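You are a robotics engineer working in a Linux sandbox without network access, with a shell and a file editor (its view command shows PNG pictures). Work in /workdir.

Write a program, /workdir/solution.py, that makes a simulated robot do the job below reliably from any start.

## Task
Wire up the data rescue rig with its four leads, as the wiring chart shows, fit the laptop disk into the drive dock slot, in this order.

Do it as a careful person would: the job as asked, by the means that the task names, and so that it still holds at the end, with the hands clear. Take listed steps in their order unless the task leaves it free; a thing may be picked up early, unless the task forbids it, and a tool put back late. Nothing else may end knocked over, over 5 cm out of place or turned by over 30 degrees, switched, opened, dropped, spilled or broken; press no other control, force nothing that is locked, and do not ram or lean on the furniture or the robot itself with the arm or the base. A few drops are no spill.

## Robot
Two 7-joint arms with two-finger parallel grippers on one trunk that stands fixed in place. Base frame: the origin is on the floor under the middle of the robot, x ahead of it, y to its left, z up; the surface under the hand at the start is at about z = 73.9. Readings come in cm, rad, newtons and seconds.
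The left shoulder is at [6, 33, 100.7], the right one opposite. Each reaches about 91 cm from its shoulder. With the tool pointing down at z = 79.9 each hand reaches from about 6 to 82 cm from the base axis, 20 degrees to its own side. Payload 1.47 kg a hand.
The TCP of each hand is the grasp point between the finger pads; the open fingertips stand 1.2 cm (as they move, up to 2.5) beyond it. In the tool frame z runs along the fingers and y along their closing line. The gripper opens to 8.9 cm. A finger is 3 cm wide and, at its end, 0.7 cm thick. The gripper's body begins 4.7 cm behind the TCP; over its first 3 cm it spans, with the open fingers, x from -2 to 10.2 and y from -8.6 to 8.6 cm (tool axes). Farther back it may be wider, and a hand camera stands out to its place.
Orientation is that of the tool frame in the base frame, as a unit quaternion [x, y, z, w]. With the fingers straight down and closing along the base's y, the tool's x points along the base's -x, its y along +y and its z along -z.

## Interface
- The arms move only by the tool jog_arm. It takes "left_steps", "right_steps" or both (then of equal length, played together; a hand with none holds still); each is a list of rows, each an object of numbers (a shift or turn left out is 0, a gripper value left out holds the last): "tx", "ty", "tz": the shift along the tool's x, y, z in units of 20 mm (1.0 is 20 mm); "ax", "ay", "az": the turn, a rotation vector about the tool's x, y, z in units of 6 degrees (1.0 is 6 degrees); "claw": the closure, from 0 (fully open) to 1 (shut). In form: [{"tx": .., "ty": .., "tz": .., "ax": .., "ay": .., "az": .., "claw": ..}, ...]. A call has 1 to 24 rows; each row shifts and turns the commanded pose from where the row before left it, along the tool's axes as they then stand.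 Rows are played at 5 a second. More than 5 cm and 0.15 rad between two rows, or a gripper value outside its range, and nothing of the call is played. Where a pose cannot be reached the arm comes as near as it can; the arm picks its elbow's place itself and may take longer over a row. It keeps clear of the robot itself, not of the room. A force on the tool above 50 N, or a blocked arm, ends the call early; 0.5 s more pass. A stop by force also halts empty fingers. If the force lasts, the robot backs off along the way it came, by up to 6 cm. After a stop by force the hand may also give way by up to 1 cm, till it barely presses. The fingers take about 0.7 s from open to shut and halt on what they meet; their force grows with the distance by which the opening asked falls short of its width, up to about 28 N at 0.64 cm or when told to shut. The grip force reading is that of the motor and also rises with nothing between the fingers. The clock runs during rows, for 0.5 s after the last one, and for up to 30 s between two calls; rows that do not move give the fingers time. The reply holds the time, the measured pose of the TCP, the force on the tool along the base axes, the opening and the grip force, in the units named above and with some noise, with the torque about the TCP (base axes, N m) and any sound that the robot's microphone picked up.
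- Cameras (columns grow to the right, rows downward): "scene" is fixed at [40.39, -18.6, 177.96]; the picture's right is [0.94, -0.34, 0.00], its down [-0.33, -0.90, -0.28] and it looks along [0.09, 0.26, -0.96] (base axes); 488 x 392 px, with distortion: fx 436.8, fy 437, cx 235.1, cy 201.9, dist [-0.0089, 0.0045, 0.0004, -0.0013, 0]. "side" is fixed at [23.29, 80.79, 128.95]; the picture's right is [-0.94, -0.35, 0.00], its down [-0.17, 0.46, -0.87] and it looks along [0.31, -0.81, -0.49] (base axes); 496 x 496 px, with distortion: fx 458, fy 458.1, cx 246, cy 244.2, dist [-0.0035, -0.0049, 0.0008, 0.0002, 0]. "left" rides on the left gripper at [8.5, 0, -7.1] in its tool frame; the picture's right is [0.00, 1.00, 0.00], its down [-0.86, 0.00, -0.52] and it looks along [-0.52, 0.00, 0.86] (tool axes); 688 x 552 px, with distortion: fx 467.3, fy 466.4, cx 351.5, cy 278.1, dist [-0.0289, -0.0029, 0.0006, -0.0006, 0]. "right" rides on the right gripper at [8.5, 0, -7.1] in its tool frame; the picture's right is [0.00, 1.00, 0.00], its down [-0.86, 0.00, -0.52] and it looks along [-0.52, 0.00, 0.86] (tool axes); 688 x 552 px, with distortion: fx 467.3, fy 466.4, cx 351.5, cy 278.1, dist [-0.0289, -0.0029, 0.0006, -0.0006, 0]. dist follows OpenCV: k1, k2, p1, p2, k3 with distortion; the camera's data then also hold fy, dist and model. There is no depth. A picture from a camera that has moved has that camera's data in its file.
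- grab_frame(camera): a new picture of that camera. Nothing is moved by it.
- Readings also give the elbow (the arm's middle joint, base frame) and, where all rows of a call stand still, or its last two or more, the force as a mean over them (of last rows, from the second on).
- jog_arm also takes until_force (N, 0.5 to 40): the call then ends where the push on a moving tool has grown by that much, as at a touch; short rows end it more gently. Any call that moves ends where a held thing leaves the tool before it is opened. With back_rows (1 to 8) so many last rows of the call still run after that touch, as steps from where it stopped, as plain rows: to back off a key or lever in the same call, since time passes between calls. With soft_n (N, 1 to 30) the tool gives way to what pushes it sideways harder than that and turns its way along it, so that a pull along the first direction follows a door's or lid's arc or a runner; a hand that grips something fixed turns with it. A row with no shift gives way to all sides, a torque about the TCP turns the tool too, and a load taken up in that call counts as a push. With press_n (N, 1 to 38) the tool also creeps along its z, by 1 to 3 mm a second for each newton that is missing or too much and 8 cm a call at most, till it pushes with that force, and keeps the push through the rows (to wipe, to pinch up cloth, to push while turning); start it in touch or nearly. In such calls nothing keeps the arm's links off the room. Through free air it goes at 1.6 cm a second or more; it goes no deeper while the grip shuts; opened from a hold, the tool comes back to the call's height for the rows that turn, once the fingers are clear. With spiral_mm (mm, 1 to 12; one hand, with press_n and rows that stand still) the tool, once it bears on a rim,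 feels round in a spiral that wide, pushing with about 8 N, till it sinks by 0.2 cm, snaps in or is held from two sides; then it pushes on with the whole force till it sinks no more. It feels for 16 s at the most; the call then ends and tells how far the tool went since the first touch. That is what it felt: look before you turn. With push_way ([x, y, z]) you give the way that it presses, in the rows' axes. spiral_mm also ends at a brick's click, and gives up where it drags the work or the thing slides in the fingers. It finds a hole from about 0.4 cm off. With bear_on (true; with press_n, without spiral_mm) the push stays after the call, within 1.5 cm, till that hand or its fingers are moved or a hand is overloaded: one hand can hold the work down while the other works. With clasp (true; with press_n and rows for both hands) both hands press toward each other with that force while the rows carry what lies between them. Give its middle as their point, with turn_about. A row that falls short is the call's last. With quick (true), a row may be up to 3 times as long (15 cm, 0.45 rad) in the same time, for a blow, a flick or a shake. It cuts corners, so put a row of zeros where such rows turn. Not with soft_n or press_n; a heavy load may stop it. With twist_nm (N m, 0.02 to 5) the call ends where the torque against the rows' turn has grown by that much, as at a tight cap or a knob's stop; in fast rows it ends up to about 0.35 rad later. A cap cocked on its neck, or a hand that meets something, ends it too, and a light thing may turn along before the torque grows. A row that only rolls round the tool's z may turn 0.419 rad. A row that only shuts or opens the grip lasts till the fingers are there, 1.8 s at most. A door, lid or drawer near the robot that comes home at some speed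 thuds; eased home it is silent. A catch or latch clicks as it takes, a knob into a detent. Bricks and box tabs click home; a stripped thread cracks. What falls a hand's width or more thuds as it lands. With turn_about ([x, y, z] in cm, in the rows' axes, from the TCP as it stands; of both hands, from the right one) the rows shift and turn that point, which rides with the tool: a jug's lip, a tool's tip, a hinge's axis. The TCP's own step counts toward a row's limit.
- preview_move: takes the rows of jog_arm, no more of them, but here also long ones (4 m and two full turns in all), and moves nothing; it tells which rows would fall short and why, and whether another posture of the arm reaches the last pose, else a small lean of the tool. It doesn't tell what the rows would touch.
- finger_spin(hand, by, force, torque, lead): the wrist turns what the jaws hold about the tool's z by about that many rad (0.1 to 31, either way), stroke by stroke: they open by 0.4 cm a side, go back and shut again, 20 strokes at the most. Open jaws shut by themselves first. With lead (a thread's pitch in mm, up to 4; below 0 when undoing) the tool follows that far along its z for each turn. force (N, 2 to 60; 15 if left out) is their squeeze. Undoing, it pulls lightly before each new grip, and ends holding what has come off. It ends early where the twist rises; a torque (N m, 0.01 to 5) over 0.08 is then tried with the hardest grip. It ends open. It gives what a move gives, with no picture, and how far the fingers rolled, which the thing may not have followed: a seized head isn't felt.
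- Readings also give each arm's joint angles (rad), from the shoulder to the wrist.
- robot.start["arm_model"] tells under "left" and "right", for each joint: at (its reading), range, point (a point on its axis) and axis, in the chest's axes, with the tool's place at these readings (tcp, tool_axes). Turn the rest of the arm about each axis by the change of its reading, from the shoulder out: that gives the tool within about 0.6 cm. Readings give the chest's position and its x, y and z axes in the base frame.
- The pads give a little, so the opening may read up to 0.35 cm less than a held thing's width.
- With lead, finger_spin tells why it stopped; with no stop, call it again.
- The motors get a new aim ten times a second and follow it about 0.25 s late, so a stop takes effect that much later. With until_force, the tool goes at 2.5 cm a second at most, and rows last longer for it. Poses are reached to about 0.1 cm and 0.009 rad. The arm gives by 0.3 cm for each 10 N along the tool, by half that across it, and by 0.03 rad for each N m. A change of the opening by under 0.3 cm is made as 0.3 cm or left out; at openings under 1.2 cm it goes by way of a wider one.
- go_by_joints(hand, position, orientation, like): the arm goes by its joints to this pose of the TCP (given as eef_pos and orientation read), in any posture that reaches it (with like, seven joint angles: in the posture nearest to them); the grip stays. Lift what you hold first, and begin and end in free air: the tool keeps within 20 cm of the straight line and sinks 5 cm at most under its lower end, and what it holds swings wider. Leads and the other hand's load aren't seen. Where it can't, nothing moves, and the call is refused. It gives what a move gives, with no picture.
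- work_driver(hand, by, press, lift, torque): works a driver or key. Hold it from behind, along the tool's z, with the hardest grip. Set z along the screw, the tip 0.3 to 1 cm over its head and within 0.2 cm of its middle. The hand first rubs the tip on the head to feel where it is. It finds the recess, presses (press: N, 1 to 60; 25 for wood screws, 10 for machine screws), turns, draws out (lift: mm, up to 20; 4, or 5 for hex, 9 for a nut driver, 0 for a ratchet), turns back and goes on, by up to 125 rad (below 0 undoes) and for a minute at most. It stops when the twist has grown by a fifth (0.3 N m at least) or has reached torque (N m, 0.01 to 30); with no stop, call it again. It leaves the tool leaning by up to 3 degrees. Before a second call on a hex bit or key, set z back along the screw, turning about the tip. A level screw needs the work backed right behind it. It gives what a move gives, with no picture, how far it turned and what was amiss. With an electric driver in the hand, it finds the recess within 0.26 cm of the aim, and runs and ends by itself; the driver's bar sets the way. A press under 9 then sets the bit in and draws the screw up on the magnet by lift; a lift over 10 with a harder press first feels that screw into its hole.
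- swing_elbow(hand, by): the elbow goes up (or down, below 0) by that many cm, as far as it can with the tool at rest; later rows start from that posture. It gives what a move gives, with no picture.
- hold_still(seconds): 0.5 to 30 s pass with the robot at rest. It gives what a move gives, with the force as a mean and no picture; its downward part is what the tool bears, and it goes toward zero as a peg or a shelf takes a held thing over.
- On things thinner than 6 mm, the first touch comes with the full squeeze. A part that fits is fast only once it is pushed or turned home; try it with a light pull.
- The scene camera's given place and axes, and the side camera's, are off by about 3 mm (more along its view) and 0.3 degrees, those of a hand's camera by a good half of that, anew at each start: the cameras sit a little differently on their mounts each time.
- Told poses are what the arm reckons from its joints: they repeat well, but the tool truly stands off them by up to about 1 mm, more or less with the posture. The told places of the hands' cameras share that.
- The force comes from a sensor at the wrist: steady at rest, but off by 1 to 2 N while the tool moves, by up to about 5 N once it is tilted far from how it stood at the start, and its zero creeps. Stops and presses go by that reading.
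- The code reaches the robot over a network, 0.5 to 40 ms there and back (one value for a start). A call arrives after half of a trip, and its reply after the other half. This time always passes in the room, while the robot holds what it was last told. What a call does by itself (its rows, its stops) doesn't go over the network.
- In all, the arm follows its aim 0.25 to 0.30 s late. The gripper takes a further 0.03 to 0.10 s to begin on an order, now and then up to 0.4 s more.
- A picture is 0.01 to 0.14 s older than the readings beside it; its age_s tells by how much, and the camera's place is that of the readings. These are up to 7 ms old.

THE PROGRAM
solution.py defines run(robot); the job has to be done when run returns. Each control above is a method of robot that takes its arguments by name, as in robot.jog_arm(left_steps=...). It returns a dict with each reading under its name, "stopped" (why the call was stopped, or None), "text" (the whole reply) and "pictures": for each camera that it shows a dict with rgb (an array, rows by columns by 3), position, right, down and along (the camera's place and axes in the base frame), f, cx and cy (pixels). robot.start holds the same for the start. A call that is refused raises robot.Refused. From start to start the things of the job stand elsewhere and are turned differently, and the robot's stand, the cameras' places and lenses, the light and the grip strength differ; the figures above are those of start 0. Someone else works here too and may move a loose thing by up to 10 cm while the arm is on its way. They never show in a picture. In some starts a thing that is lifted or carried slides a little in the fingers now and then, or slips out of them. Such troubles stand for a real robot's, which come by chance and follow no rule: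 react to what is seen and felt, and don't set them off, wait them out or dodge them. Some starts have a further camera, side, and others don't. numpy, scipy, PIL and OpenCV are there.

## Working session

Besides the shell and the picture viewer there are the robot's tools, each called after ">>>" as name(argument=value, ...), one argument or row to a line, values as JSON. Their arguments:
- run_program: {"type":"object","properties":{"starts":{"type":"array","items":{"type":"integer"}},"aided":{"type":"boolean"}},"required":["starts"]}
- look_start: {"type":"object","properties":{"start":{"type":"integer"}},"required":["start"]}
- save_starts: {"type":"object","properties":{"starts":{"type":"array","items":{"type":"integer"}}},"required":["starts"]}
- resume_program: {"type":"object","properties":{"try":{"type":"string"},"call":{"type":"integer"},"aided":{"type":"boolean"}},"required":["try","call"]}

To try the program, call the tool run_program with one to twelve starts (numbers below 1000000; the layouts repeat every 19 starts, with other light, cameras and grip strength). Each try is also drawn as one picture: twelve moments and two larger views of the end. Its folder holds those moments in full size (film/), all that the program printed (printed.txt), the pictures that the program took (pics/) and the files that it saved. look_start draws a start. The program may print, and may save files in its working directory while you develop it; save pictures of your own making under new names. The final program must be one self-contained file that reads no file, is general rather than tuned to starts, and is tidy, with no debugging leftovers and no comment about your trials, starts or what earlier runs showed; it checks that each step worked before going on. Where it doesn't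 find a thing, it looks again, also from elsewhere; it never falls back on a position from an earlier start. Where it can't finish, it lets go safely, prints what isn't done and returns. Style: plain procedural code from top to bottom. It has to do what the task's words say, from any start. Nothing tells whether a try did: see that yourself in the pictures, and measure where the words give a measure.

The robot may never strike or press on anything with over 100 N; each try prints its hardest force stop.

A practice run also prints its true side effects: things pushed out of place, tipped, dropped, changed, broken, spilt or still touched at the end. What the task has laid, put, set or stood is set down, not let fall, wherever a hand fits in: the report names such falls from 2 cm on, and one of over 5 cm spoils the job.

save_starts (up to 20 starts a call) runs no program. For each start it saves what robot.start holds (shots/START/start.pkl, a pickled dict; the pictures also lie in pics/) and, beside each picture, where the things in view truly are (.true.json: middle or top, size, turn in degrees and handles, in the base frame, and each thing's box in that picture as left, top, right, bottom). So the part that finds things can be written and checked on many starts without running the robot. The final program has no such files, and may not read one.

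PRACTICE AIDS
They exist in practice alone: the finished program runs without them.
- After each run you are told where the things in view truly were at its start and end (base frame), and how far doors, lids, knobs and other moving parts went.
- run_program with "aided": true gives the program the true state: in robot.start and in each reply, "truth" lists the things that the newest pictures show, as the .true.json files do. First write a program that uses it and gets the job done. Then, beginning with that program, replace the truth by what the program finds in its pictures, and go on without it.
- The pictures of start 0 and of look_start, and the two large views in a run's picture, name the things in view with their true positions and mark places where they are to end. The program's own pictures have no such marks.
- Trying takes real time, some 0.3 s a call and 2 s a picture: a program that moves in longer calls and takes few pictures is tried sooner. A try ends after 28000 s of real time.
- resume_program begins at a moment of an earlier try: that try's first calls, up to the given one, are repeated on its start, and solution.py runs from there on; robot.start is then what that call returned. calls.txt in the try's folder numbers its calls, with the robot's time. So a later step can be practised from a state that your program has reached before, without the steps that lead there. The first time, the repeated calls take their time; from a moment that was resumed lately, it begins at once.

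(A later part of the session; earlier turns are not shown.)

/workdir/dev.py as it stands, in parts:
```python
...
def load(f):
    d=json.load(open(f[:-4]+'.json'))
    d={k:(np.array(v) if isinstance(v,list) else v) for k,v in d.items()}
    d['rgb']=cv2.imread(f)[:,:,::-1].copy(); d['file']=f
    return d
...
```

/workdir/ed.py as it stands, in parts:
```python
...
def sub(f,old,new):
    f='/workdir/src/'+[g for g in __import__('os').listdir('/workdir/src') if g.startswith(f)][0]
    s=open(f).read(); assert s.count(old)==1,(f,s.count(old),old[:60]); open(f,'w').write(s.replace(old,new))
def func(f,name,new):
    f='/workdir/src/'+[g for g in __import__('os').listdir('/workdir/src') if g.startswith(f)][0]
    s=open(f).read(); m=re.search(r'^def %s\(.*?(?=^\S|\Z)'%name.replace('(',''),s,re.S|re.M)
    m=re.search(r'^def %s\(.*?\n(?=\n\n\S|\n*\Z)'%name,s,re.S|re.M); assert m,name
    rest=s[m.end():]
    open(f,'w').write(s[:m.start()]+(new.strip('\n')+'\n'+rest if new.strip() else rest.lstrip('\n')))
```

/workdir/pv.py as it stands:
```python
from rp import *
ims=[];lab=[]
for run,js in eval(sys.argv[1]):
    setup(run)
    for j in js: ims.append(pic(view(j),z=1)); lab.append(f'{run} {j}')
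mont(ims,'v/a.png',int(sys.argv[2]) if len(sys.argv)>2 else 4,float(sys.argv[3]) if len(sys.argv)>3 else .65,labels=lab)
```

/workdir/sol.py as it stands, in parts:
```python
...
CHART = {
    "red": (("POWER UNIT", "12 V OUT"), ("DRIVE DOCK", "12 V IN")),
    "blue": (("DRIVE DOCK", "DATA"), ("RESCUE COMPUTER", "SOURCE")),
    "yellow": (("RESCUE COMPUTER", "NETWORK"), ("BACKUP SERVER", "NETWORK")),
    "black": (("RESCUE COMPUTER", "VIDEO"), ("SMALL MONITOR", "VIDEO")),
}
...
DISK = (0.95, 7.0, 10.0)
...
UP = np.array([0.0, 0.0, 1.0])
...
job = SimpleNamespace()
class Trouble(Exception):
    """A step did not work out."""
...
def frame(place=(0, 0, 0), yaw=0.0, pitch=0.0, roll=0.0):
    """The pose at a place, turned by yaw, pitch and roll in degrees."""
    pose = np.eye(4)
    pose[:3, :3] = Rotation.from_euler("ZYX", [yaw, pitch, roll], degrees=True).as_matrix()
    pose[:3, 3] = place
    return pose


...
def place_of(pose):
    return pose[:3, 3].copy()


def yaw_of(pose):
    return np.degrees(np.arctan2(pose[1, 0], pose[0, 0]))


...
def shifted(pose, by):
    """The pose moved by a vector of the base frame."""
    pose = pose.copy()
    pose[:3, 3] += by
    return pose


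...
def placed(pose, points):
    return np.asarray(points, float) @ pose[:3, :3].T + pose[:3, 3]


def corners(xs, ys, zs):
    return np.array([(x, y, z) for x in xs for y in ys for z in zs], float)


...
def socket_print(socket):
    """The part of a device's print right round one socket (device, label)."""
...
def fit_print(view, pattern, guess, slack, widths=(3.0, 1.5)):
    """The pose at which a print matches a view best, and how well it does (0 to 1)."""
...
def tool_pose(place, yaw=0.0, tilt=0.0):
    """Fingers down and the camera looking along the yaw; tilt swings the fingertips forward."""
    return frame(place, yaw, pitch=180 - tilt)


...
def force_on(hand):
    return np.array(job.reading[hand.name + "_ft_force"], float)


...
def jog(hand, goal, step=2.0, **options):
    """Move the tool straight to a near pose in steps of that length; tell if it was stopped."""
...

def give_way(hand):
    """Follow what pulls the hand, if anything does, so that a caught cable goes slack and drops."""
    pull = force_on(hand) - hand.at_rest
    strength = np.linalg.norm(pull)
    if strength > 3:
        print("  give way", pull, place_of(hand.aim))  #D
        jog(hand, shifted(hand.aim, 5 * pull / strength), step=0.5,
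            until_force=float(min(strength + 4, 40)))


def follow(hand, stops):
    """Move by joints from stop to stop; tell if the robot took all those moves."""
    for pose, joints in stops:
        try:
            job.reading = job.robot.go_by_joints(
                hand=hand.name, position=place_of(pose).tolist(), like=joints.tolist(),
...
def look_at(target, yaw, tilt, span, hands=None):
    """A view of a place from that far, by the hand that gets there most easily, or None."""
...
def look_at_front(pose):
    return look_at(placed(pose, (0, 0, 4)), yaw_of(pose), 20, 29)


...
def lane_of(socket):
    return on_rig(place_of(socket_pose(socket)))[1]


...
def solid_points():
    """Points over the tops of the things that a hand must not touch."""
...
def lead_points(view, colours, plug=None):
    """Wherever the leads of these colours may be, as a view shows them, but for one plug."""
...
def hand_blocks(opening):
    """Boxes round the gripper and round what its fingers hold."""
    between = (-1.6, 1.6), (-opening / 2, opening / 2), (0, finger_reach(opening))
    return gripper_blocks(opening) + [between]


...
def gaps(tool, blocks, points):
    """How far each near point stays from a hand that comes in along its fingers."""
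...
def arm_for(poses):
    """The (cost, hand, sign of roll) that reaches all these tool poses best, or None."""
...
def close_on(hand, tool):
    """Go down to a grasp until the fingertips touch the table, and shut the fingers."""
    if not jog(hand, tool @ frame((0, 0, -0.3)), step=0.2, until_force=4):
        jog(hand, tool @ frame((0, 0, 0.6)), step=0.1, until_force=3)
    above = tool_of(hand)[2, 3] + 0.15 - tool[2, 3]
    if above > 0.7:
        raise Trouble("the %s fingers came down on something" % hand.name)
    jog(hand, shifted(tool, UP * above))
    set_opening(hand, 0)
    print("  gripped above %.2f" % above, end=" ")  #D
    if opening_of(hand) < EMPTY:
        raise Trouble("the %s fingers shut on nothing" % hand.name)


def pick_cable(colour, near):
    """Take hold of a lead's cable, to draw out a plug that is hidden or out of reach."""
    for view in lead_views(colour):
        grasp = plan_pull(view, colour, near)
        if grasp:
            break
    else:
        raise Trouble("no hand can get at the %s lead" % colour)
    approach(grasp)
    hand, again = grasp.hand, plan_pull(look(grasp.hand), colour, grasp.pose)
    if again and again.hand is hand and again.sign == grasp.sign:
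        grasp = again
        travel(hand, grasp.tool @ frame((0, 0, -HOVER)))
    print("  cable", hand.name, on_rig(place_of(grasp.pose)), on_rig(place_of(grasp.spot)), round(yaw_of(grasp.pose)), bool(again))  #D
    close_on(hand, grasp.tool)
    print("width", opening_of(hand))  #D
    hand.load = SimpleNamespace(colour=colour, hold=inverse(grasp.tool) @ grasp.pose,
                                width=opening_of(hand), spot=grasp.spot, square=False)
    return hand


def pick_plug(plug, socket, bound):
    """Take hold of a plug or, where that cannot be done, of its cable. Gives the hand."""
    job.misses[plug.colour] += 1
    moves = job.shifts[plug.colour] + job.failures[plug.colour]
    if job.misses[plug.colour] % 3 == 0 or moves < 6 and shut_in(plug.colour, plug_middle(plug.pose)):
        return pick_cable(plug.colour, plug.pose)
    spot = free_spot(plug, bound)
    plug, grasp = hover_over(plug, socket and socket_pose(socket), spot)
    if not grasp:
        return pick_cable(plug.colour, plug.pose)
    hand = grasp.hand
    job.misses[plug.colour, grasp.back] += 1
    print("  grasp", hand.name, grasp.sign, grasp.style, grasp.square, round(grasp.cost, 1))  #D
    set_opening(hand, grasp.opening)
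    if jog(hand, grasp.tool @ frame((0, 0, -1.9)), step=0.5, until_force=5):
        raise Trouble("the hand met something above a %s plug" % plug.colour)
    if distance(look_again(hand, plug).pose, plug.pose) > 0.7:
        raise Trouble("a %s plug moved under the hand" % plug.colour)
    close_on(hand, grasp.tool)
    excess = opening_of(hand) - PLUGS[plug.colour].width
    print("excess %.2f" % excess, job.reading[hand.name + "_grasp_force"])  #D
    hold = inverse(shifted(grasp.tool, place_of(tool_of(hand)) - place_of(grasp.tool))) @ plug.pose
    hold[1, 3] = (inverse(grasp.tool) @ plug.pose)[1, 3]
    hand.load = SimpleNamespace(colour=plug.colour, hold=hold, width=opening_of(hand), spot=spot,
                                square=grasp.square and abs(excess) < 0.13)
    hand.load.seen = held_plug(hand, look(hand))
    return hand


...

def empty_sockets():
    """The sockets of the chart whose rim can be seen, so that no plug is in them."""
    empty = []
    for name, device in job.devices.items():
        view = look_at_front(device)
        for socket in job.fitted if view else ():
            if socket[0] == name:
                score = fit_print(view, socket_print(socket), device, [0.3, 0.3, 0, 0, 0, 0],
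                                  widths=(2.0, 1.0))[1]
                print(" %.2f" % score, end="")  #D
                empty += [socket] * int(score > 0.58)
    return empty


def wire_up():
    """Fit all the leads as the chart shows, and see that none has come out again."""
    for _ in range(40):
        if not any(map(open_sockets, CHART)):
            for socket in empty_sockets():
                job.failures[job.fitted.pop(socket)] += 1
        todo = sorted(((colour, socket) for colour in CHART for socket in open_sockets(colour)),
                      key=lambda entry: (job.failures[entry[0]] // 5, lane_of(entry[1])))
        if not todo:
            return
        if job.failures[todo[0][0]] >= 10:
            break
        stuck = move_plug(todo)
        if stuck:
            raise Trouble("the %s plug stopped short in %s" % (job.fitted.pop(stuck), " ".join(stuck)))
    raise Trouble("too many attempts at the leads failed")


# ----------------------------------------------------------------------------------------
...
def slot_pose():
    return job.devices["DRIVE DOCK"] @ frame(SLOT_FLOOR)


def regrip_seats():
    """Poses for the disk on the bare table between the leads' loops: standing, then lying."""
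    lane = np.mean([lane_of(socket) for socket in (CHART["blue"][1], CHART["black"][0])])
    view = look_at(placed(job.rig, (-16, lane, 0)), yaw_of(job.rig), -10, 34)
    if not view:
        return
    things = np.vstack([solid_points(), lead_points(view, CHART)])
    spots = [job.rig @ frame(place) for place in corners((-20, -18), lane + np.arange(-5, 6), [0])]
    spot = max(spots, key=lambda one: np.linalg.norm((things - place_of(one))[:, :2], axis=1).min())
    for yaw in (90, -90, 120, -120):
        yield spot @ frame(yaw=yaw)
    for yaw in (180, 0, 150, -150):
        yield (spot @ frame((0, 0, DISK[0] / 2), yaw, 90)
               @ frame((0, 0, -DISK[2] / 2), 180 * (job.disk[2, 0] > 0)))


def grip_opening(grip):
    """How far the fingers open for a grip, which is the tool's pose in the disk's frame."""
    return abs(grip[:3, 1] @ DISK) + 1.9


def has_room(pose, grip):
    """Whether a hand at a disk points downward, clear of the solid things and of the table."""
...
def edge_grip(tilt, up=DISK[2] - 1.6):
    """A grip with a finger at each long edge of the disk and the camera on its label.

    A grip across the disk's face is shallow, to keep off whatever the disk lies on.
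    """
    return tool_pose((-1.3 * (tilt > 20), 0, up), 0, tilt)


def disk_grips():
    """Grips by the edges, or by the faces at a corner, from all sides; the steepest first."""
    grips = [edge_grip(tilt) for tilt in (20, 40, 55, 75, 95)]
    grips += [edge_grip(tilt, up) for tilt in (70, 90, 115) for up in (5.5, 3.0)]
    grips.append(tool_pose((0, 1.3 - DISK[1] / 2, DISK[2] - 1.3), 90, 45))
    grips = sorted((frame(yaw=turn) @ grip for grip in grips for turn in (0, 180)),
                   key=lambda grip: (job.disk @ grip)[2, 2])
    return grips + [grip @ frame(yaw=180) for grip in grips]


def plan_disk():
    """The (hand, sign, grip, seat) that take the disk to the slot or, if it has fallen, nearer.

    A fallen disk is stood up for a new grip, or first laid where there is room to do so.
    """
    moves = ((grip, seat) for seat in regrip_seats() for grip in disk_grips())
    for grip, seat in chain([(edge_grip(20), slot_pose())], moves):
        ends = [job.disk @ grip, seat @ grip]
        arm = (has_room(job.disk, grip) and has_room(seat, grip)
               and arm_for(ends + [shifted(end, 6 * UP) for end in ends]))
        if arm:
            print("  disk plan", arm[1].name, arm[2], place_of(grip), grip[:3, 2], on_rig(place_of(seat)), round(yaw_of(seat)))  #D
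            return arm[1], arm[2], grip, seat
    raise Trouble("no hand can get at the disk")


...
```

View /workdir/v/a.png

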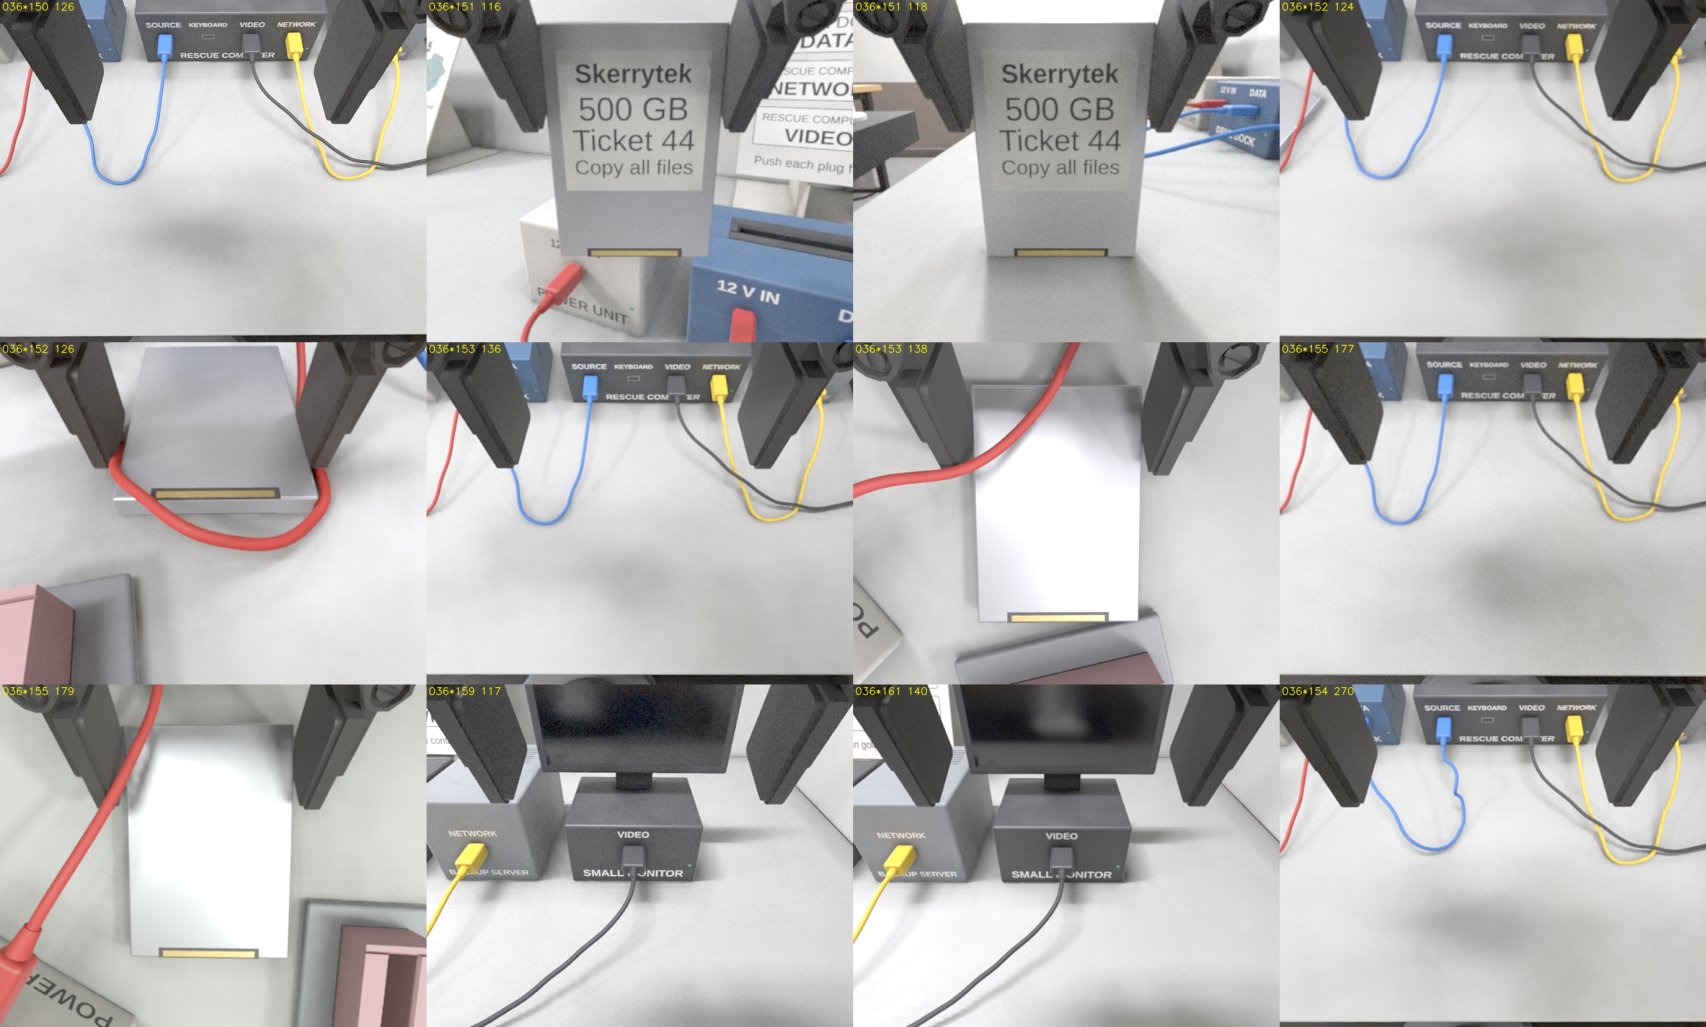

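```bash
cd /workdir && cat debug.py rp.py t31.py; python - <<'E'
import pickle
l=pickle.load(open('/workdir/runs/036_start151/log.pkl','rb'))
print(type(l), len(l)); 
x=l[5] if isinstance(l,list) else l
print({k:(type(v)) for k,v in x.items()} if isinstance(x,dict) else x)
E
```

```text
import pickle as _pickle, copy as _copy
_log, _look, _run = [], look, run
def look(hand):
    view = _look(hand)
    print("#%d" % len(_log), end="")
    _log.append(_copy.deepcopy(dict(hand=hand.name, mount=hand.mount, opening=opening_of(hand), load=hand.load and vars(hand.load),
        reading={k: v for k, v in job.reading.items() if k.startswith(("left_", "right_"))}, arms={n: dict(parked=h.parked, aim=h.aim) for n, h in job.hands.items()},
        job={k: v for k, v in vars(job).items() if k in ("table", "devices", "fitted", "stand", "disk", "rig")})))
    return view
class _Spy:
    def __init__(self, robot): self._robot = robot
    def __getattr__(self, name):
        thing = getattr(self._robot, name)
        if name in ("start", "Refused"): return thing
        def call(**k):
            r = thing(**k)
            if r.get("stopped") and "until_force" not in k: print("  STOP", name, r["stopped"])
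            for line in r["text"].splitlines():
                if line.startswith(("sound", "heard", "microphone")) and "snap" not in line: print("  SOUND", line)
            return r
        return call
def run(robot):
    np.set_printoptions(precision=2, suppress=True, linewidth=200, legacy="1.25")
    try:
        _run(_Spy(robot))
    finally:
        _pickle.dump(_log, open("log.pkl", "wb"))
        print("\n" * 1, "END", len(job.fitted), round(job.reading["clock"]), " " * 4000)
import sol,pickle,glob,re,dev,os,sys; from sol import *; from mont import mont
np.set_printoptions(precision=2,suppress=True,linewidth=170,legacy="1.25")
def setup(run):
    global F,LOG
    D=glob.glob(f'runs/{run}')[0]; d=pickle.load(open('shots/0/start.pkl','rb'))
    vars(job).update(reading=d,fitted={},views=[],shifts=Counter(),devices={},stand=None,disk=None,table=74)
    job.hands={n:make_hand(n,d) for n in ('right','left')}
    LOG=pickle.load(open(D+'/log.pkl','rb'))
    F=[f for f in sorted(glob.glob(D+'/pics/*.png'),key=lambda f:int(f.split('/')[-1].split('_')[0])) if '/000_' not in f]
    return LOG
def view(i):
    e=LOG[i]; h=job.hands[e['hand']]; job.reading[h.name+'_grip_width']=e['opening']; h.mount=e['mount']; vars(job).update(e['job'])
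    if 'reading' in e: job.reading.update(e['reading'])
    for n,a in e.get('arms',{}).items(): vars(job.hands[n]).update(a)
    h.load=e['load'] and SimpleNamespace(**e['load'])
    v=hand_view(h,dev.load(F[i])); v.hand=h; return v
def pic(v,layer=None,pose=None,colour=None,z=3,half=110,pts=None):
    a=(v.rgb.clip(0,1.2)/1.2)**.6 if layer is None else np.dstack([layer.clip(0,1)]*3)
    im=cv2.resize((a[:,:,::-1]*255).astype(np.uint8),None,fx=z,fy=z,interpolation=cv2.INTER_CUBIC)
    if colour:
        for p in project(v,placed(pose,outline(v,pose,*plug_shape(colour,v,pose))[0])): cv2.circle(im,(int((p[0]+.5)*z),int((p[1]+.5)*z)),1,(0,255,0),-1)
    if pts is not None:
        for p in project(v,pts): cv2.circle(im,(int((p[0]+.5)*z),int((p[1]+.5)*z)),1,(255,0,255),-1)
    if pose is not None:
        c=project(v,placed(pose,(-1.8,0,0)))*z; im=cv2.getRectSubPix(im,(int(1.3*half*z),2*half*z),tuple(map(float,c)))
    return im[::-1,::-1].copy()
if __name__=='__main__':
    setup(sys.argv[1]); I=eval(sys.argv[2])
    mont([pic(view(i),z=1) for i in I],'v/a.png',int(sys.argv[3]) if len(sys.argv)>3 else 3,float(sys.argv[4]) if len(sys.argv)>4 else .7,labels=[f"{i} call {F[i].split('/')[-1][:3]}" for i in I])
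from rp import *
import time,io,contextlib
from multiprocessing import Pool
cv2.setNumThreads(1)
def one(D):
    setup(D[5:]); t=open(D+'/printed.txt').read(); out=D[-7:]; best=0,None
    m=re.search(r'#(\d+)  docked',t); n=int(m[1])+1
    k=len(re.findall('disk anew',re.split(r'disk plan|disk \[',t[m.end():])[0]))
    for i in range(n,n+k)[:1 if D[-3:] in ("t97","t98") else 9]:
        v=view(i); place=placed(v.pose,(0,0,32)); place[2]=job.table; t0=time.time()
        with contextlib.redirect_stdout(io.StringIO()): p,s=disk_in(v,place)
        out+=f" | {s:.2f}"+(f" {on_rig(placed(p,(0,0,5))).round(1)} {p[2,:3].round(1)}" if s>.5 else '')+f" {time.time()-t0:.0f}s"
        if s>best[0]: best=s,p
    if best[0]>.5:
        job.disk=best[1]; job.balks=Counter(); sol.look_at=lambda *a: v; sol.lead_points=lambda *a: placed(job.rig,[(-17,-8,0),(-17,-33,0)]); t0=time.time()
        try:
            with contextlib.redirect_stdout(io.StringIO()): h,sg,g,seat=plan_disk()
            out+=f" => {h.name} {place_of(g).round(1)} {g[:3,2].round(1)} up {seat[2,2]:.0f} {time.time()-t0:.0f}s"
        except Trouble as t: out+=' => '+str(t)
    return out
Ds=[D for a in sys.argv[1:] for D in sorted(glob.glob(f'runs/{a}'))]
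for o in Pool(4).map(one,Ds): print(re.sub(r' +',' ',o))
<class 'list'> 119
{'hand': <class 'str'>, 'mount': <class 'numpy.ndarray'>, 'opening': <class 'float'>, 'load': <class 'NoneType'>, 'reading': <class 'dict'>, 'arms': <class 'dict'>, 'job': <class 'dict'>}
```

```bash
cd /workdir && cat > t32.py <<'E'
import pickle,glob,numpy as np,sys
from scipy.spatial.transform import Rotation
np.set_printoptions(precision=1,suppress=True,linewidth=170)
for D in sorted(glob.glob('runs/03[36]*')):
    L=pickle.load(open(D+'/log.pkl','rb')); o=D[-12:]
    for h in ('left','right'):
        E=[(i,e['reading']) for i,e in enumerate(L) if e['hand']==h and not e['load']]
        A=[];y=[]
        for i,r in E:
            R=Rotation.from_quat(r[h+'_orientation']).as_matrix()
            A.append(np.c_[R,np.eye(3),np.eye(3)*i/100]); y.append(r[h+'_ft_force'])
        A=np.vstack(A); y=np.hstack(y); c=np.linalg.lstsq(A,y,rcond=None)[0]
        o+=f" | {h[0]} b{c[:3]} drift{c[6:]} res {np.abs(A@c-y).max():.1f} max {np.linalg.norm(y.reshape(-1,3),axis=1).max():.1f}"
    print(o)
E
python t32.py
```

```text
033_start114 | l b[ 0.  -0.1 -0.4] drift[ 0.6  0.9 -0.5] res 0.6 max 0.9 | r b[ 0.1 -0.2 -0.3] drift[-0.1 -0.2 -0.2] res 0.5 max 0.8
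033_start115 | l b[-0.   0.5 -1.4] drift[-0.1  0.7 -0.4] res 0.5 max 1.1 | r b[-0.1  0.1 -0.6] drift[ 0.8 -0.3 -0.3] res 0.4 max 0.6
033_start116 | l b[-0.1  0.1 -0.4] drift[-0.1 -2.3  0. ] res 1.0 max 1.9 | r b[ 0.2 -0.2  1.1] drift[-0.2  0.1 -1.1] res 0.5 max 1.0
033_start117 | l b[-0.   0.1 -0.1] drift[0.1 0.9 0.3] res 0.6 max 0.8 | r b[ 0.1 -0.2  0.5] drift[ 0.4 -0.2 -0.2] res 0.5 max 0.7
033_start118 | l b[-0.   0.1  0.2] drift[-0.5 -0.2  0.1] res 0.7 max 1.0 | r b[-0.2  0.1  0.8] drift[-0.  -1.7 -1. ] res 0.7 max 1.1
033_start119 | l b[ 0.  -0.1  0.3] drift[ 1.1 -0.4  0.9] res 0.3 max 0.9 | r b[ 0.  -0.1 -0.1] drift[0.1 1.2 0.3] res 0.5 max 0.9
033_start120 | l b[ 0.1 -0.   0.4] drift[-0.1  0.5 -1. ] res 0.8 max 1.1 | r b[-0.1 -0.2 -0.6] drift[ 0.7 -0.9  1.4] res 0.5 max 1.1
033_start121 | l b[-0.2 -0.1  1.2] drift[-0.1 -0.2 -0.4] res 0.5 max 0.9 | r b[-0.1  0.  -0.5] drift[ 0.6  0.3 -0.6] res 0.6 max 0.7
033_start122 | l b[ 0.   0.1 -0.7] drift[-0.3 -0.7 -0.1] res 0.6 max 1.2 | r b[ 0.3  0.  -0.2] drift[ 0.2 -0.2  0.6] res 0.6 max 1.0
033_start123 | l b[-0.2 -0.1 -0.3] drift[-0.1  0.3  0.3] res 0.5 max 0.6 | r b[-0.1  0.1  0.9] drift[-0.8  0.7  0.4] res 0.5 max 0.8
033_start124 | l b[-0.   0.  -0.4] drift[-0.3 -0.2 -0.2] res 0.6 max 0.7 | r b[ 0.2 -0.3  0.6] drift[-0.3 -0.4 -0.4] res 0.6 max 0.9
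033_start125 | l b[ 0.1 -0.   0.2] drift[-0.3 -0.6 -0.3] res 0.6 max 1.4 | r b[-0.   0.1  0.1] drift[ 0.2 -0.6 -0.6] res 1.0 max 1.3
036_start150 | l b[ 0.2  0.  -0. ] drift[-0.1  0.4 -0.4] res 0.9 max 1.6 | r b[ 0.1  0.1 -0.2] drift[-0.6  0.1 -0.2] res 0.7 max 1.1
036_start151 | l b[-0.1 -0.2 -2.5] drift[-0.2  0.4 -0.3] res 1.1 max 1.9 | r b[ 0.1 -0.  -0.6] drift[-0.3 -0.4 -0.1] res 0.7 max 1.3
036_start152 | l b[ 0.   0.  -0.4] drift[0.3 0.3 0.1] res 0.9 max 1.7 | r b[ 0.5 -0.  -2.4] drift[ 0.4  0.3 -0.5] res 0.9 max 2.4
036_start153 | l b[-0.1 -0.  -0.2] drift[ 0.2 -0.3 -0.1] res 0.8 max 1.2 | r b[-0.1 -0.1  1.1] drift[0.4 0.3 0. ] res 1.2 max 2.8
036_start154 | l b[0.  0.1 1.4] drift[ 0.3 -0.   0.3] res 1.5 max 2.5 | r b[-0.1 -0.  -0.4] drift[0.4 0.1 0.4] res 0.9 max 2.4
036_start155 | l b[0.1 0.  0.1] drift[-0.1 -0.1 -0.2] res 1.2 max 2.4 | r b[-0.3 -0.1  0.5] drift[-0.  -0.1  0. ] res 0.9 max 1.3
036_start156 | l b[-0.1 -0.  -0.5] drift[ 0.2 -0.1 -0.1] res 0.6 max 1.3 | r b[ 0.1 -0.3 -0.9] drift[-0.4 -0.3 -0.1] res 0.8 max 1.6
036_start157 | l b[-0.5 -0.3 -1.5] drift[ 0.3 -0.2 -2.1] res 0.9 max 1.5 | r b[-0.1  0.1 -0.3] drift[-0.8 -1.1  0.7] res 0.9 max 1.9
036_start158 | l b[-0.   0.1 -0.2] drift[ 0.3  0.2 -0. ] res 0.7 max 1.0 | r b[0.  0.1 0.6] drift[0.2 0.  0.1] res 0.7 max 0.9
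036_start159 | l b[ 0.4 -0.1 -0.1] drift[-0.1 -0.1  0. ] res 1.7 max 2.3 | r b[-0.  0.  0.] drift[-0.3 -0.5  0.2] res 0.6 max 1.2
036_start160 | l b[-0.4 -0.4  1.5] drift[ 0.1 -0.6  0.1] res 1.2 max 2.0 | r b[0.1 0.1 1.1] drift[ 0.1 -0.1 -0. ] res 0.8 max 1.0
036_start161 | l b[ 0.1 -0.1  0.2] drift[ 0.5  0.3 -0. ] res 0.7 max 1.4 | r b[-0.1  0.1 -0.7] drift[0.4 0.5 0.7] res 0.6 max 1.6
```

```bash
cd /workdir && for s in 150 159 161; do grep -v lying runs/036*$s/printed.txt | grep "disk anew" | tail -1; done; python pv.py "(('036*150',(116,117,120)),('036*159',(112,)),('036*161',(135,)),('036*154',(111,114,264)))" 4 0.62
```

```text
disk anew [-6.65 17.05  2.67] [0.78 0.63 0.02] 0.72
disk anew [-9.   18.4   3.52] [-0.01  1.    0.  ] 0.92
disk anew [-5.8   6.91  3.54] [0.   1.   0.01] 0.84
```

View /workdir/v/a.png

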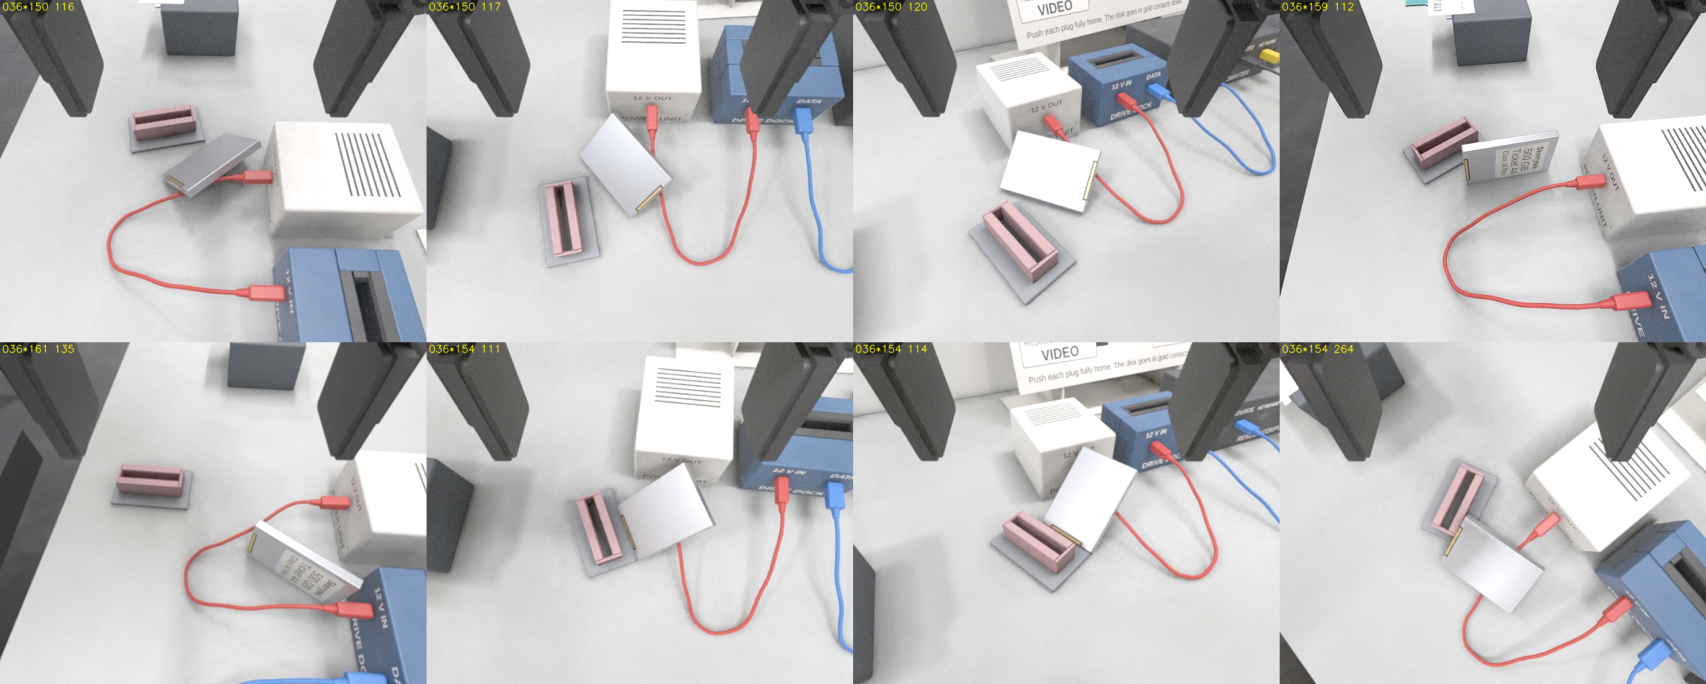

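```bash
cd /workdir && cp -r src src_036 && cat ed.py && python - <<'E'
from ed import *
func('p3','give_way','''def give_way(hand):
    """Follow what pulls the hand, if anything does, so that a caught cable goes slack and drops.

    A pull that stays the same as the hand follows it is only an error of the sensor.
    """
    pull = force_on(hand) - hand.at_rest
    strength = np.linalg.norm(pull)
    for length in (1, 4) if strength > 3 else ():
        print("  give way", pull, place_of(hand.aim))  #D
        jog(hand, shifted(hand.aim, length * pull / strength), step=0.5,
            until_force=float(min(strength + 4, 40)))
        if strength < 7 and np.linalg.norm(force_on(hand) - hand.at_rest - pull) < 0.7:
            hand.at_rest = force_on(hand)
            return
''')
sub('p6','''    """Go down to a grasp until the fingertips touch the table, and shut the fingers."""''','''    """Go down to a grasp until the fingertips touch, and shut them. Gives how high they stopped."""''')
sub('p6','''        raise Trouble("the %s fingers shut on nothing" % hand.name)
''','''        raise Trouble("the %s fingers shut on nothing" % hand.name)
    return above
''')
sub('p6','''    close_on(hand, grasp.tool)
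    excess =''','''    deep = close_on(hand, grasp.tool) < 0.4 or job.shifts[plug.colour] >= 4
    excess =''')
sub('p6','''square=grasp.square and abs(excess) < 0.13)''','''square=grasp.square and deep and abs(excess) < 0.13)''')
sub('p6','''        if stuck:
            raise Trouble("the %s plug stopped short in %s" % (job.fitted.pop(stuck), " ".join(stuck)))
''','''        if stuck:
            check_sockets()
        if stuck in job.fitted:
            raise Trouble("the %s plug stopped short in %s" % (job.fitted.pop(stuck), " ".join(stuck)))
''')
sub('p6','''            for socket in empty_sockets():
                job.failures[job.fitted.pop(socket)] += 1
''','''            check_sockets()
''')
func('p6','empty_sockets','''def check_sockets():
    """Look at the sockets that were given a plug; one whose rim can be seen has lost it again."""
    for name, device in job.devices.items():
        sockets = [socket for socket in job.fitted if socket[0] == name]
        view = sockets and look_at_front(device)
        for socket in sockets if view else ():
            score = fit_print(view, socket_print(socket), device, [0.3, 0.3, 0, 0, 0, 0],
                              widths=(2.0, 1.0))[1]
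            print(" %.2f" % score, end="")  #D
            if score > 0.58:
                job.failures[job.fitted.pop(socket)] += 1
''')
E
grep -h "gripped above" runs/03[3-6]*/printed.txt runs/026*/printed.txt runs/020*/printed.txt | grep excess | awk '{print $3}' | sort -n | awk '{a[int($1*10)]++} END{for(k in a) print k/10, a[k]}' | sort -n; grep -h -A4 -E "gripped above 0\.[4-6].* excess (-?0.0|0.1[012])" runs/0[1-3]*/printed.txt | grep -vE "found|MOVE|socket" | cut -c1-150 | head -70
```

```text
import re
def sub(f,old,new):
    f='/workdir/src/'+[g for g in __import__('os').listdir('/workdir/src') if g.startswith(f)][0]
    s=open(f).read(); assert s.count(old)==1,(f,s.count(old),old[:60]); open(f,'w').write(s.replace(old,new))
def func(f,name,new):
    f='/workdir/src/'+[g for g in __import__('os').listdir('/workdir/src') if g.startswith(f)][0]
    s=open(f).read(); m=re.search(r'^def %s\(.*?(?=^\S|\Z)'%name.replace('(',''),s,re.S|re.M)
    m=re.search(r'^def %s\(.*?\n(?=\n\n\S|\n*\Z)'%name,s,re.S|re.M); assert m,name
    rest=s[m.end():]
    open(f,'w').write(s[:m.start()]+(new.strip('\n')+'\n'+rest if new.strip() else rest.lstrip('\n')))
0 521
0.1 432
0.2 14
0.3 8
0.4 4
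0.5 4
0.6 2
  gripped above 0.68 excess 0.00 28.3
#52  held [ 0.24 -0.12 -1.72] 0.95 [347.1  375.82]
#53  held [ 0.26 -0.13 -2.34] 0.95 [347.   375.67]
1.21:0 1.04:4 0.82:3 0.61:7 0.48:10 0.34:13 0.12:10 snap [-10.1   2.   -2. ]
--
  gripped above 0.41 excess -0.02 27.6
#48  held [ 0.18 -0.05 -1.1 ] 0.81 [348.28 380.71]
#49  held [ 0.1   0.04 -1.94] 0.89 [348.53 381.23]
0.85:1 0.67:4 0.62:8 0.44:10 0.28:12 0.01:11 snap [-10.9   0.    0.5]
--
  gripped above 0.41 excess 0.01 28.0
#51  held [ 0.1  -0.03 -6.79] 0.97 [357.22 375.12]
#52  held [ 0.27 -0.2  -3.84] 0.95 [357.14 377.07]
0.89:-0 0.68:4 0.51:7 0.39:9 0.32:14 0.04:14 -0.14:16 snap [-15.7   0.2   0.4]
--
  gripped above 0.44 excess 0.00 27.8
#51  held [ 0.11 -0.05 -3.99] 0.97 [349.3  374.67]
#52  held [ 0.2  -0.16 -2.24] 0.95 [349.17 375.54]
0.93:-0 0.72:2 0.58:6 0.42:10 0.34:14 0.22:19 0.17:21 -0.21:15 snap [-15.1   0.5  -1.4]
--
  gripped above 0.64 excess 0.00 27.7
#86  held [ 0.05 -0.01 -2.11] 0.98 [350.96 362.09]
  posture [ 0.38 -0.    0.02  1.7   0.    1.44  2.2 ] [-0.67 -0.01  1.06  1.7   0.01  1.44  2.19]
--
  gripped above 0.40 excess -0.02 28.0
#44  held [ 0.03 -0.11 -2.57] 0.91 [344.23 378.02]
#46  again [-0.09  0.09  0.13] 1.9 free [-0.04  0.09 -1.22] 1.0
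  grasp left -1 (2.5, 0, 0, 1.5, 0, 1.1) False 0.3
--
  gripped above 0.53 excess 0.01 28.0
#77  held [-0.67  1.19  5.45] 0.94 [349.57 334.72]
--
  gripped above 0.68 excess 0.00 27.6
#63  held [ 0.03 -0.05  0.07] 0.9 [350.64 394.2 ]
#64  held [-0.03  0.    0.53] 0.86 [350.66 394.32]
1.15:0 0.95:1 0.80:4 0.55:4 0.40:9 0.27:10 0.23:15 -0.10:14 snap [-13.6  -0.1   1.1]
--
  gripped above 0.50 excess 0.00 27.8
#99  held [ 0.11  0.01 -4.38] 0.86 [360.66 382.64]
#100  held [ 0.23 -0.05 -4.17] 0.91 [361.02 384.5 ]
0.94:1 0.78:4 0.62:6 0.50:11 0.20:10 0.02:12 snap [-12.5  -0.1   2.1]
--
  gripped above 0.51 excess 0.06 27.8
#109  held [-0.11  0.11  4.71] 0.82 [352.73 395.5 ]
#110  held [-0.12  0.23  1.31] 0.87 [352.75 396.04]
0.81:0 0.67:4 0.57:10 0.56:12 0.53:18 0.50:23 0.49:23 0.47:26 0.46:29 0.45:30 end [-30.1   1.1   1.4]
--
  gripped above 0.55 excess 0.01 28.4
#97  held [ 0.03  0.13 -5.26] 0.96 [350.   380.97]
#98  held [ 0.16  0.04 -3.47] 0.96 [349.91 383.22]
0.92:0 0.78:2 0.55:4 0.42:9 0.33:12 -0.01:9 snap [-9.4 -0.6 -0.1]
--
  gripped above 0.44 excess -0.03 27.9
#87  held [ 0.22 -0.14 -3.51] 0.89 [352.25 383.25]
#88  held [ 0.19 -0.17 -0.91] 0.91 [352.32 383.23]
0.87:-0 0.60:3 0.45:6 0.34:9 0.20:13 -0.15:10 snap [-10.2   0.4   0.7]
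```

```bash
cd /workdir && python - <<'E'
from ed import *
sub('p6','''    """Go down to a grasp until the fingertips touch, and shut them. Gives how high they stopped."""''','''    """Go down to a grasp until the fingertips touch the table, and shut the fingers."""''')
sub('p6','''    return above
''','')
sub('p6','''    deep = close_on(hand, grasp.tool) < 0.4 or job.shifts[plug.colour] >= 4
''','''    close_on(hand, grasp.tool)
''')
sub('p6','''square=grasp.square and deep and abs(excess) < 0.13)''','''square=grasp.square and abs(excess) < 0.13)''')
func('p7','regrip_seats','''def regrip_seats():
    """Poses for the disk on the bare table between the leads' loops, the upright ones first."""
    lane = np.mean([lane_of(socket) for socket in (CHART["blue"][1], CHART["black"][0])])
    view = look_at(placed(job.rig, (-16, lane, 0)), yaw_of(job.rig), -10, 34)
    if not view:
        return
    things = np.vstack([solid_points(), lead_points(view, CHART)])
    spots = [job.rig @ frame(place) for place in corners((-20, -18), lane + np.arange(-5, 6), [0])]
    spot = max(spots, key=lambda one: np.linalg.norm((things - place_of(one))[:, :2], axis=1).min())
    for yaw in (90, -90, 120, -120):
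        yield spot @ frame(yaw=yaw)
    on_face = DISK[0] / 2, 180 * (job.disk[2, 0] > 0)
    on_edge = DISK[1] / 2, 90 if job.disk[2, 1] > 0 else -90
    for (height, turn), yaw in product((on_face, on_edge), (180, 0, 150, -150, 90, -90)):
        yield spot @ frame((0, 0, height), yaw, 90) @ frame((0, 0, -DISK[2] / 2), turn)
''')
func('p7','disk_grips','''def disk_grips():
    """Grips by the edges or by the faces; first those that are steep, new and clear of the leads."""
    def cost(grip):
        tool, blocks = job.disk @ grip, hand_blocks(grip_opening(grip))
        room = min([gaps(tool, blocks, points).min() for points in leads] + [0.8])
        return tool[2, 2] - room + job.misses[grip.tobytes()]

    leads = [lead_points(view, CHART) for view in job.views]
    grips = [edge_grip(tilt) for tilt in (20, 40, 55, 75, 95)]
    grips += [edge_grip(tilt, up) for tilt in (70, 90, 115) for up in (5.5, 3.0)]
    grips += [tool_pose((0, 1.3 - DISK[1] / 2, up), 90, tilt)
              for up, tilt in ((8.7, 45), (6.5, 90), (3.5, 90), (3.0, 115))]
    grips += [frame(yaw=180) @ grip for grip in grips]
    return sorted(grips, key=cost) + sorted((grip @ frame(yaw=180) for grip in grips), key=cost)
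''')
sub('p7','''    moves = ((grip, seat) for seat in regrip_seats() for grip in disk_grips())
    for grip, seat in chain([(edge_grip(20), slot_pose())], moves):
        ends = [job.disk @ grip, seat @ grip]
        arm = (has_room(job.disk, grip) and has_room(seat, grip)
               and arm_for(ends + [shifted(end, 6 * UP) for end in ends]))
''','''    grips = [grip for grip in disk_grips() if job.misses[grip.tobytes()] < 2]
    moves = ((grip, seat) for seat in regrip_seats() for grip in grips)
    for grip, seat in chain([(edge_grip(20), slot_pose())], moves):
        ends = [pose @ grip for pose in (job.disk, seat, lifted(job.disk), lifted(seat))]
        arm = has_room(job.disk, grip) and has_room(seat, grip) and arm_for(ends)
''')
E
grep -n "9.7" src/*.py; grep -n "def solid_things" -A22 src/p2_find.py;  grep -n "def table_mask" -A12 src/p2_find.py
```

```text
src/p7_disk.py:126:    over = shifted(seat, UP * (job.table + 9.7 - seat[2, 3]))
210:def solid_things():
211-    """Boxes round all that a hand must keep off: the rig, the stand and the disk."""
212-    return rig_things() + [(job.stand, block) for block in STAND] + [(job.disk, DISK_BOX)]
213-
214-
185:def table_mask(view):
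186-    """Where a view can show loose leads: not on the rig, the disk or the fitted plugs."""
187-    mask = front_mask(view)
188-    for pose, block in solid_things():
189-        blank_out(view, mask, placed(pose, corners(*block)), rim=2)
190-    return mask
191-
192-
193-def socket_pose(socket):
194-    """The pose of a plug that is fully home in a socket (device, label)."""
195-    name, label = socket
196-    return job.devices[name] @ frame((0, -DEVICES[name].sockets[label][0], SOCKET_HEIGHT))
197-
```

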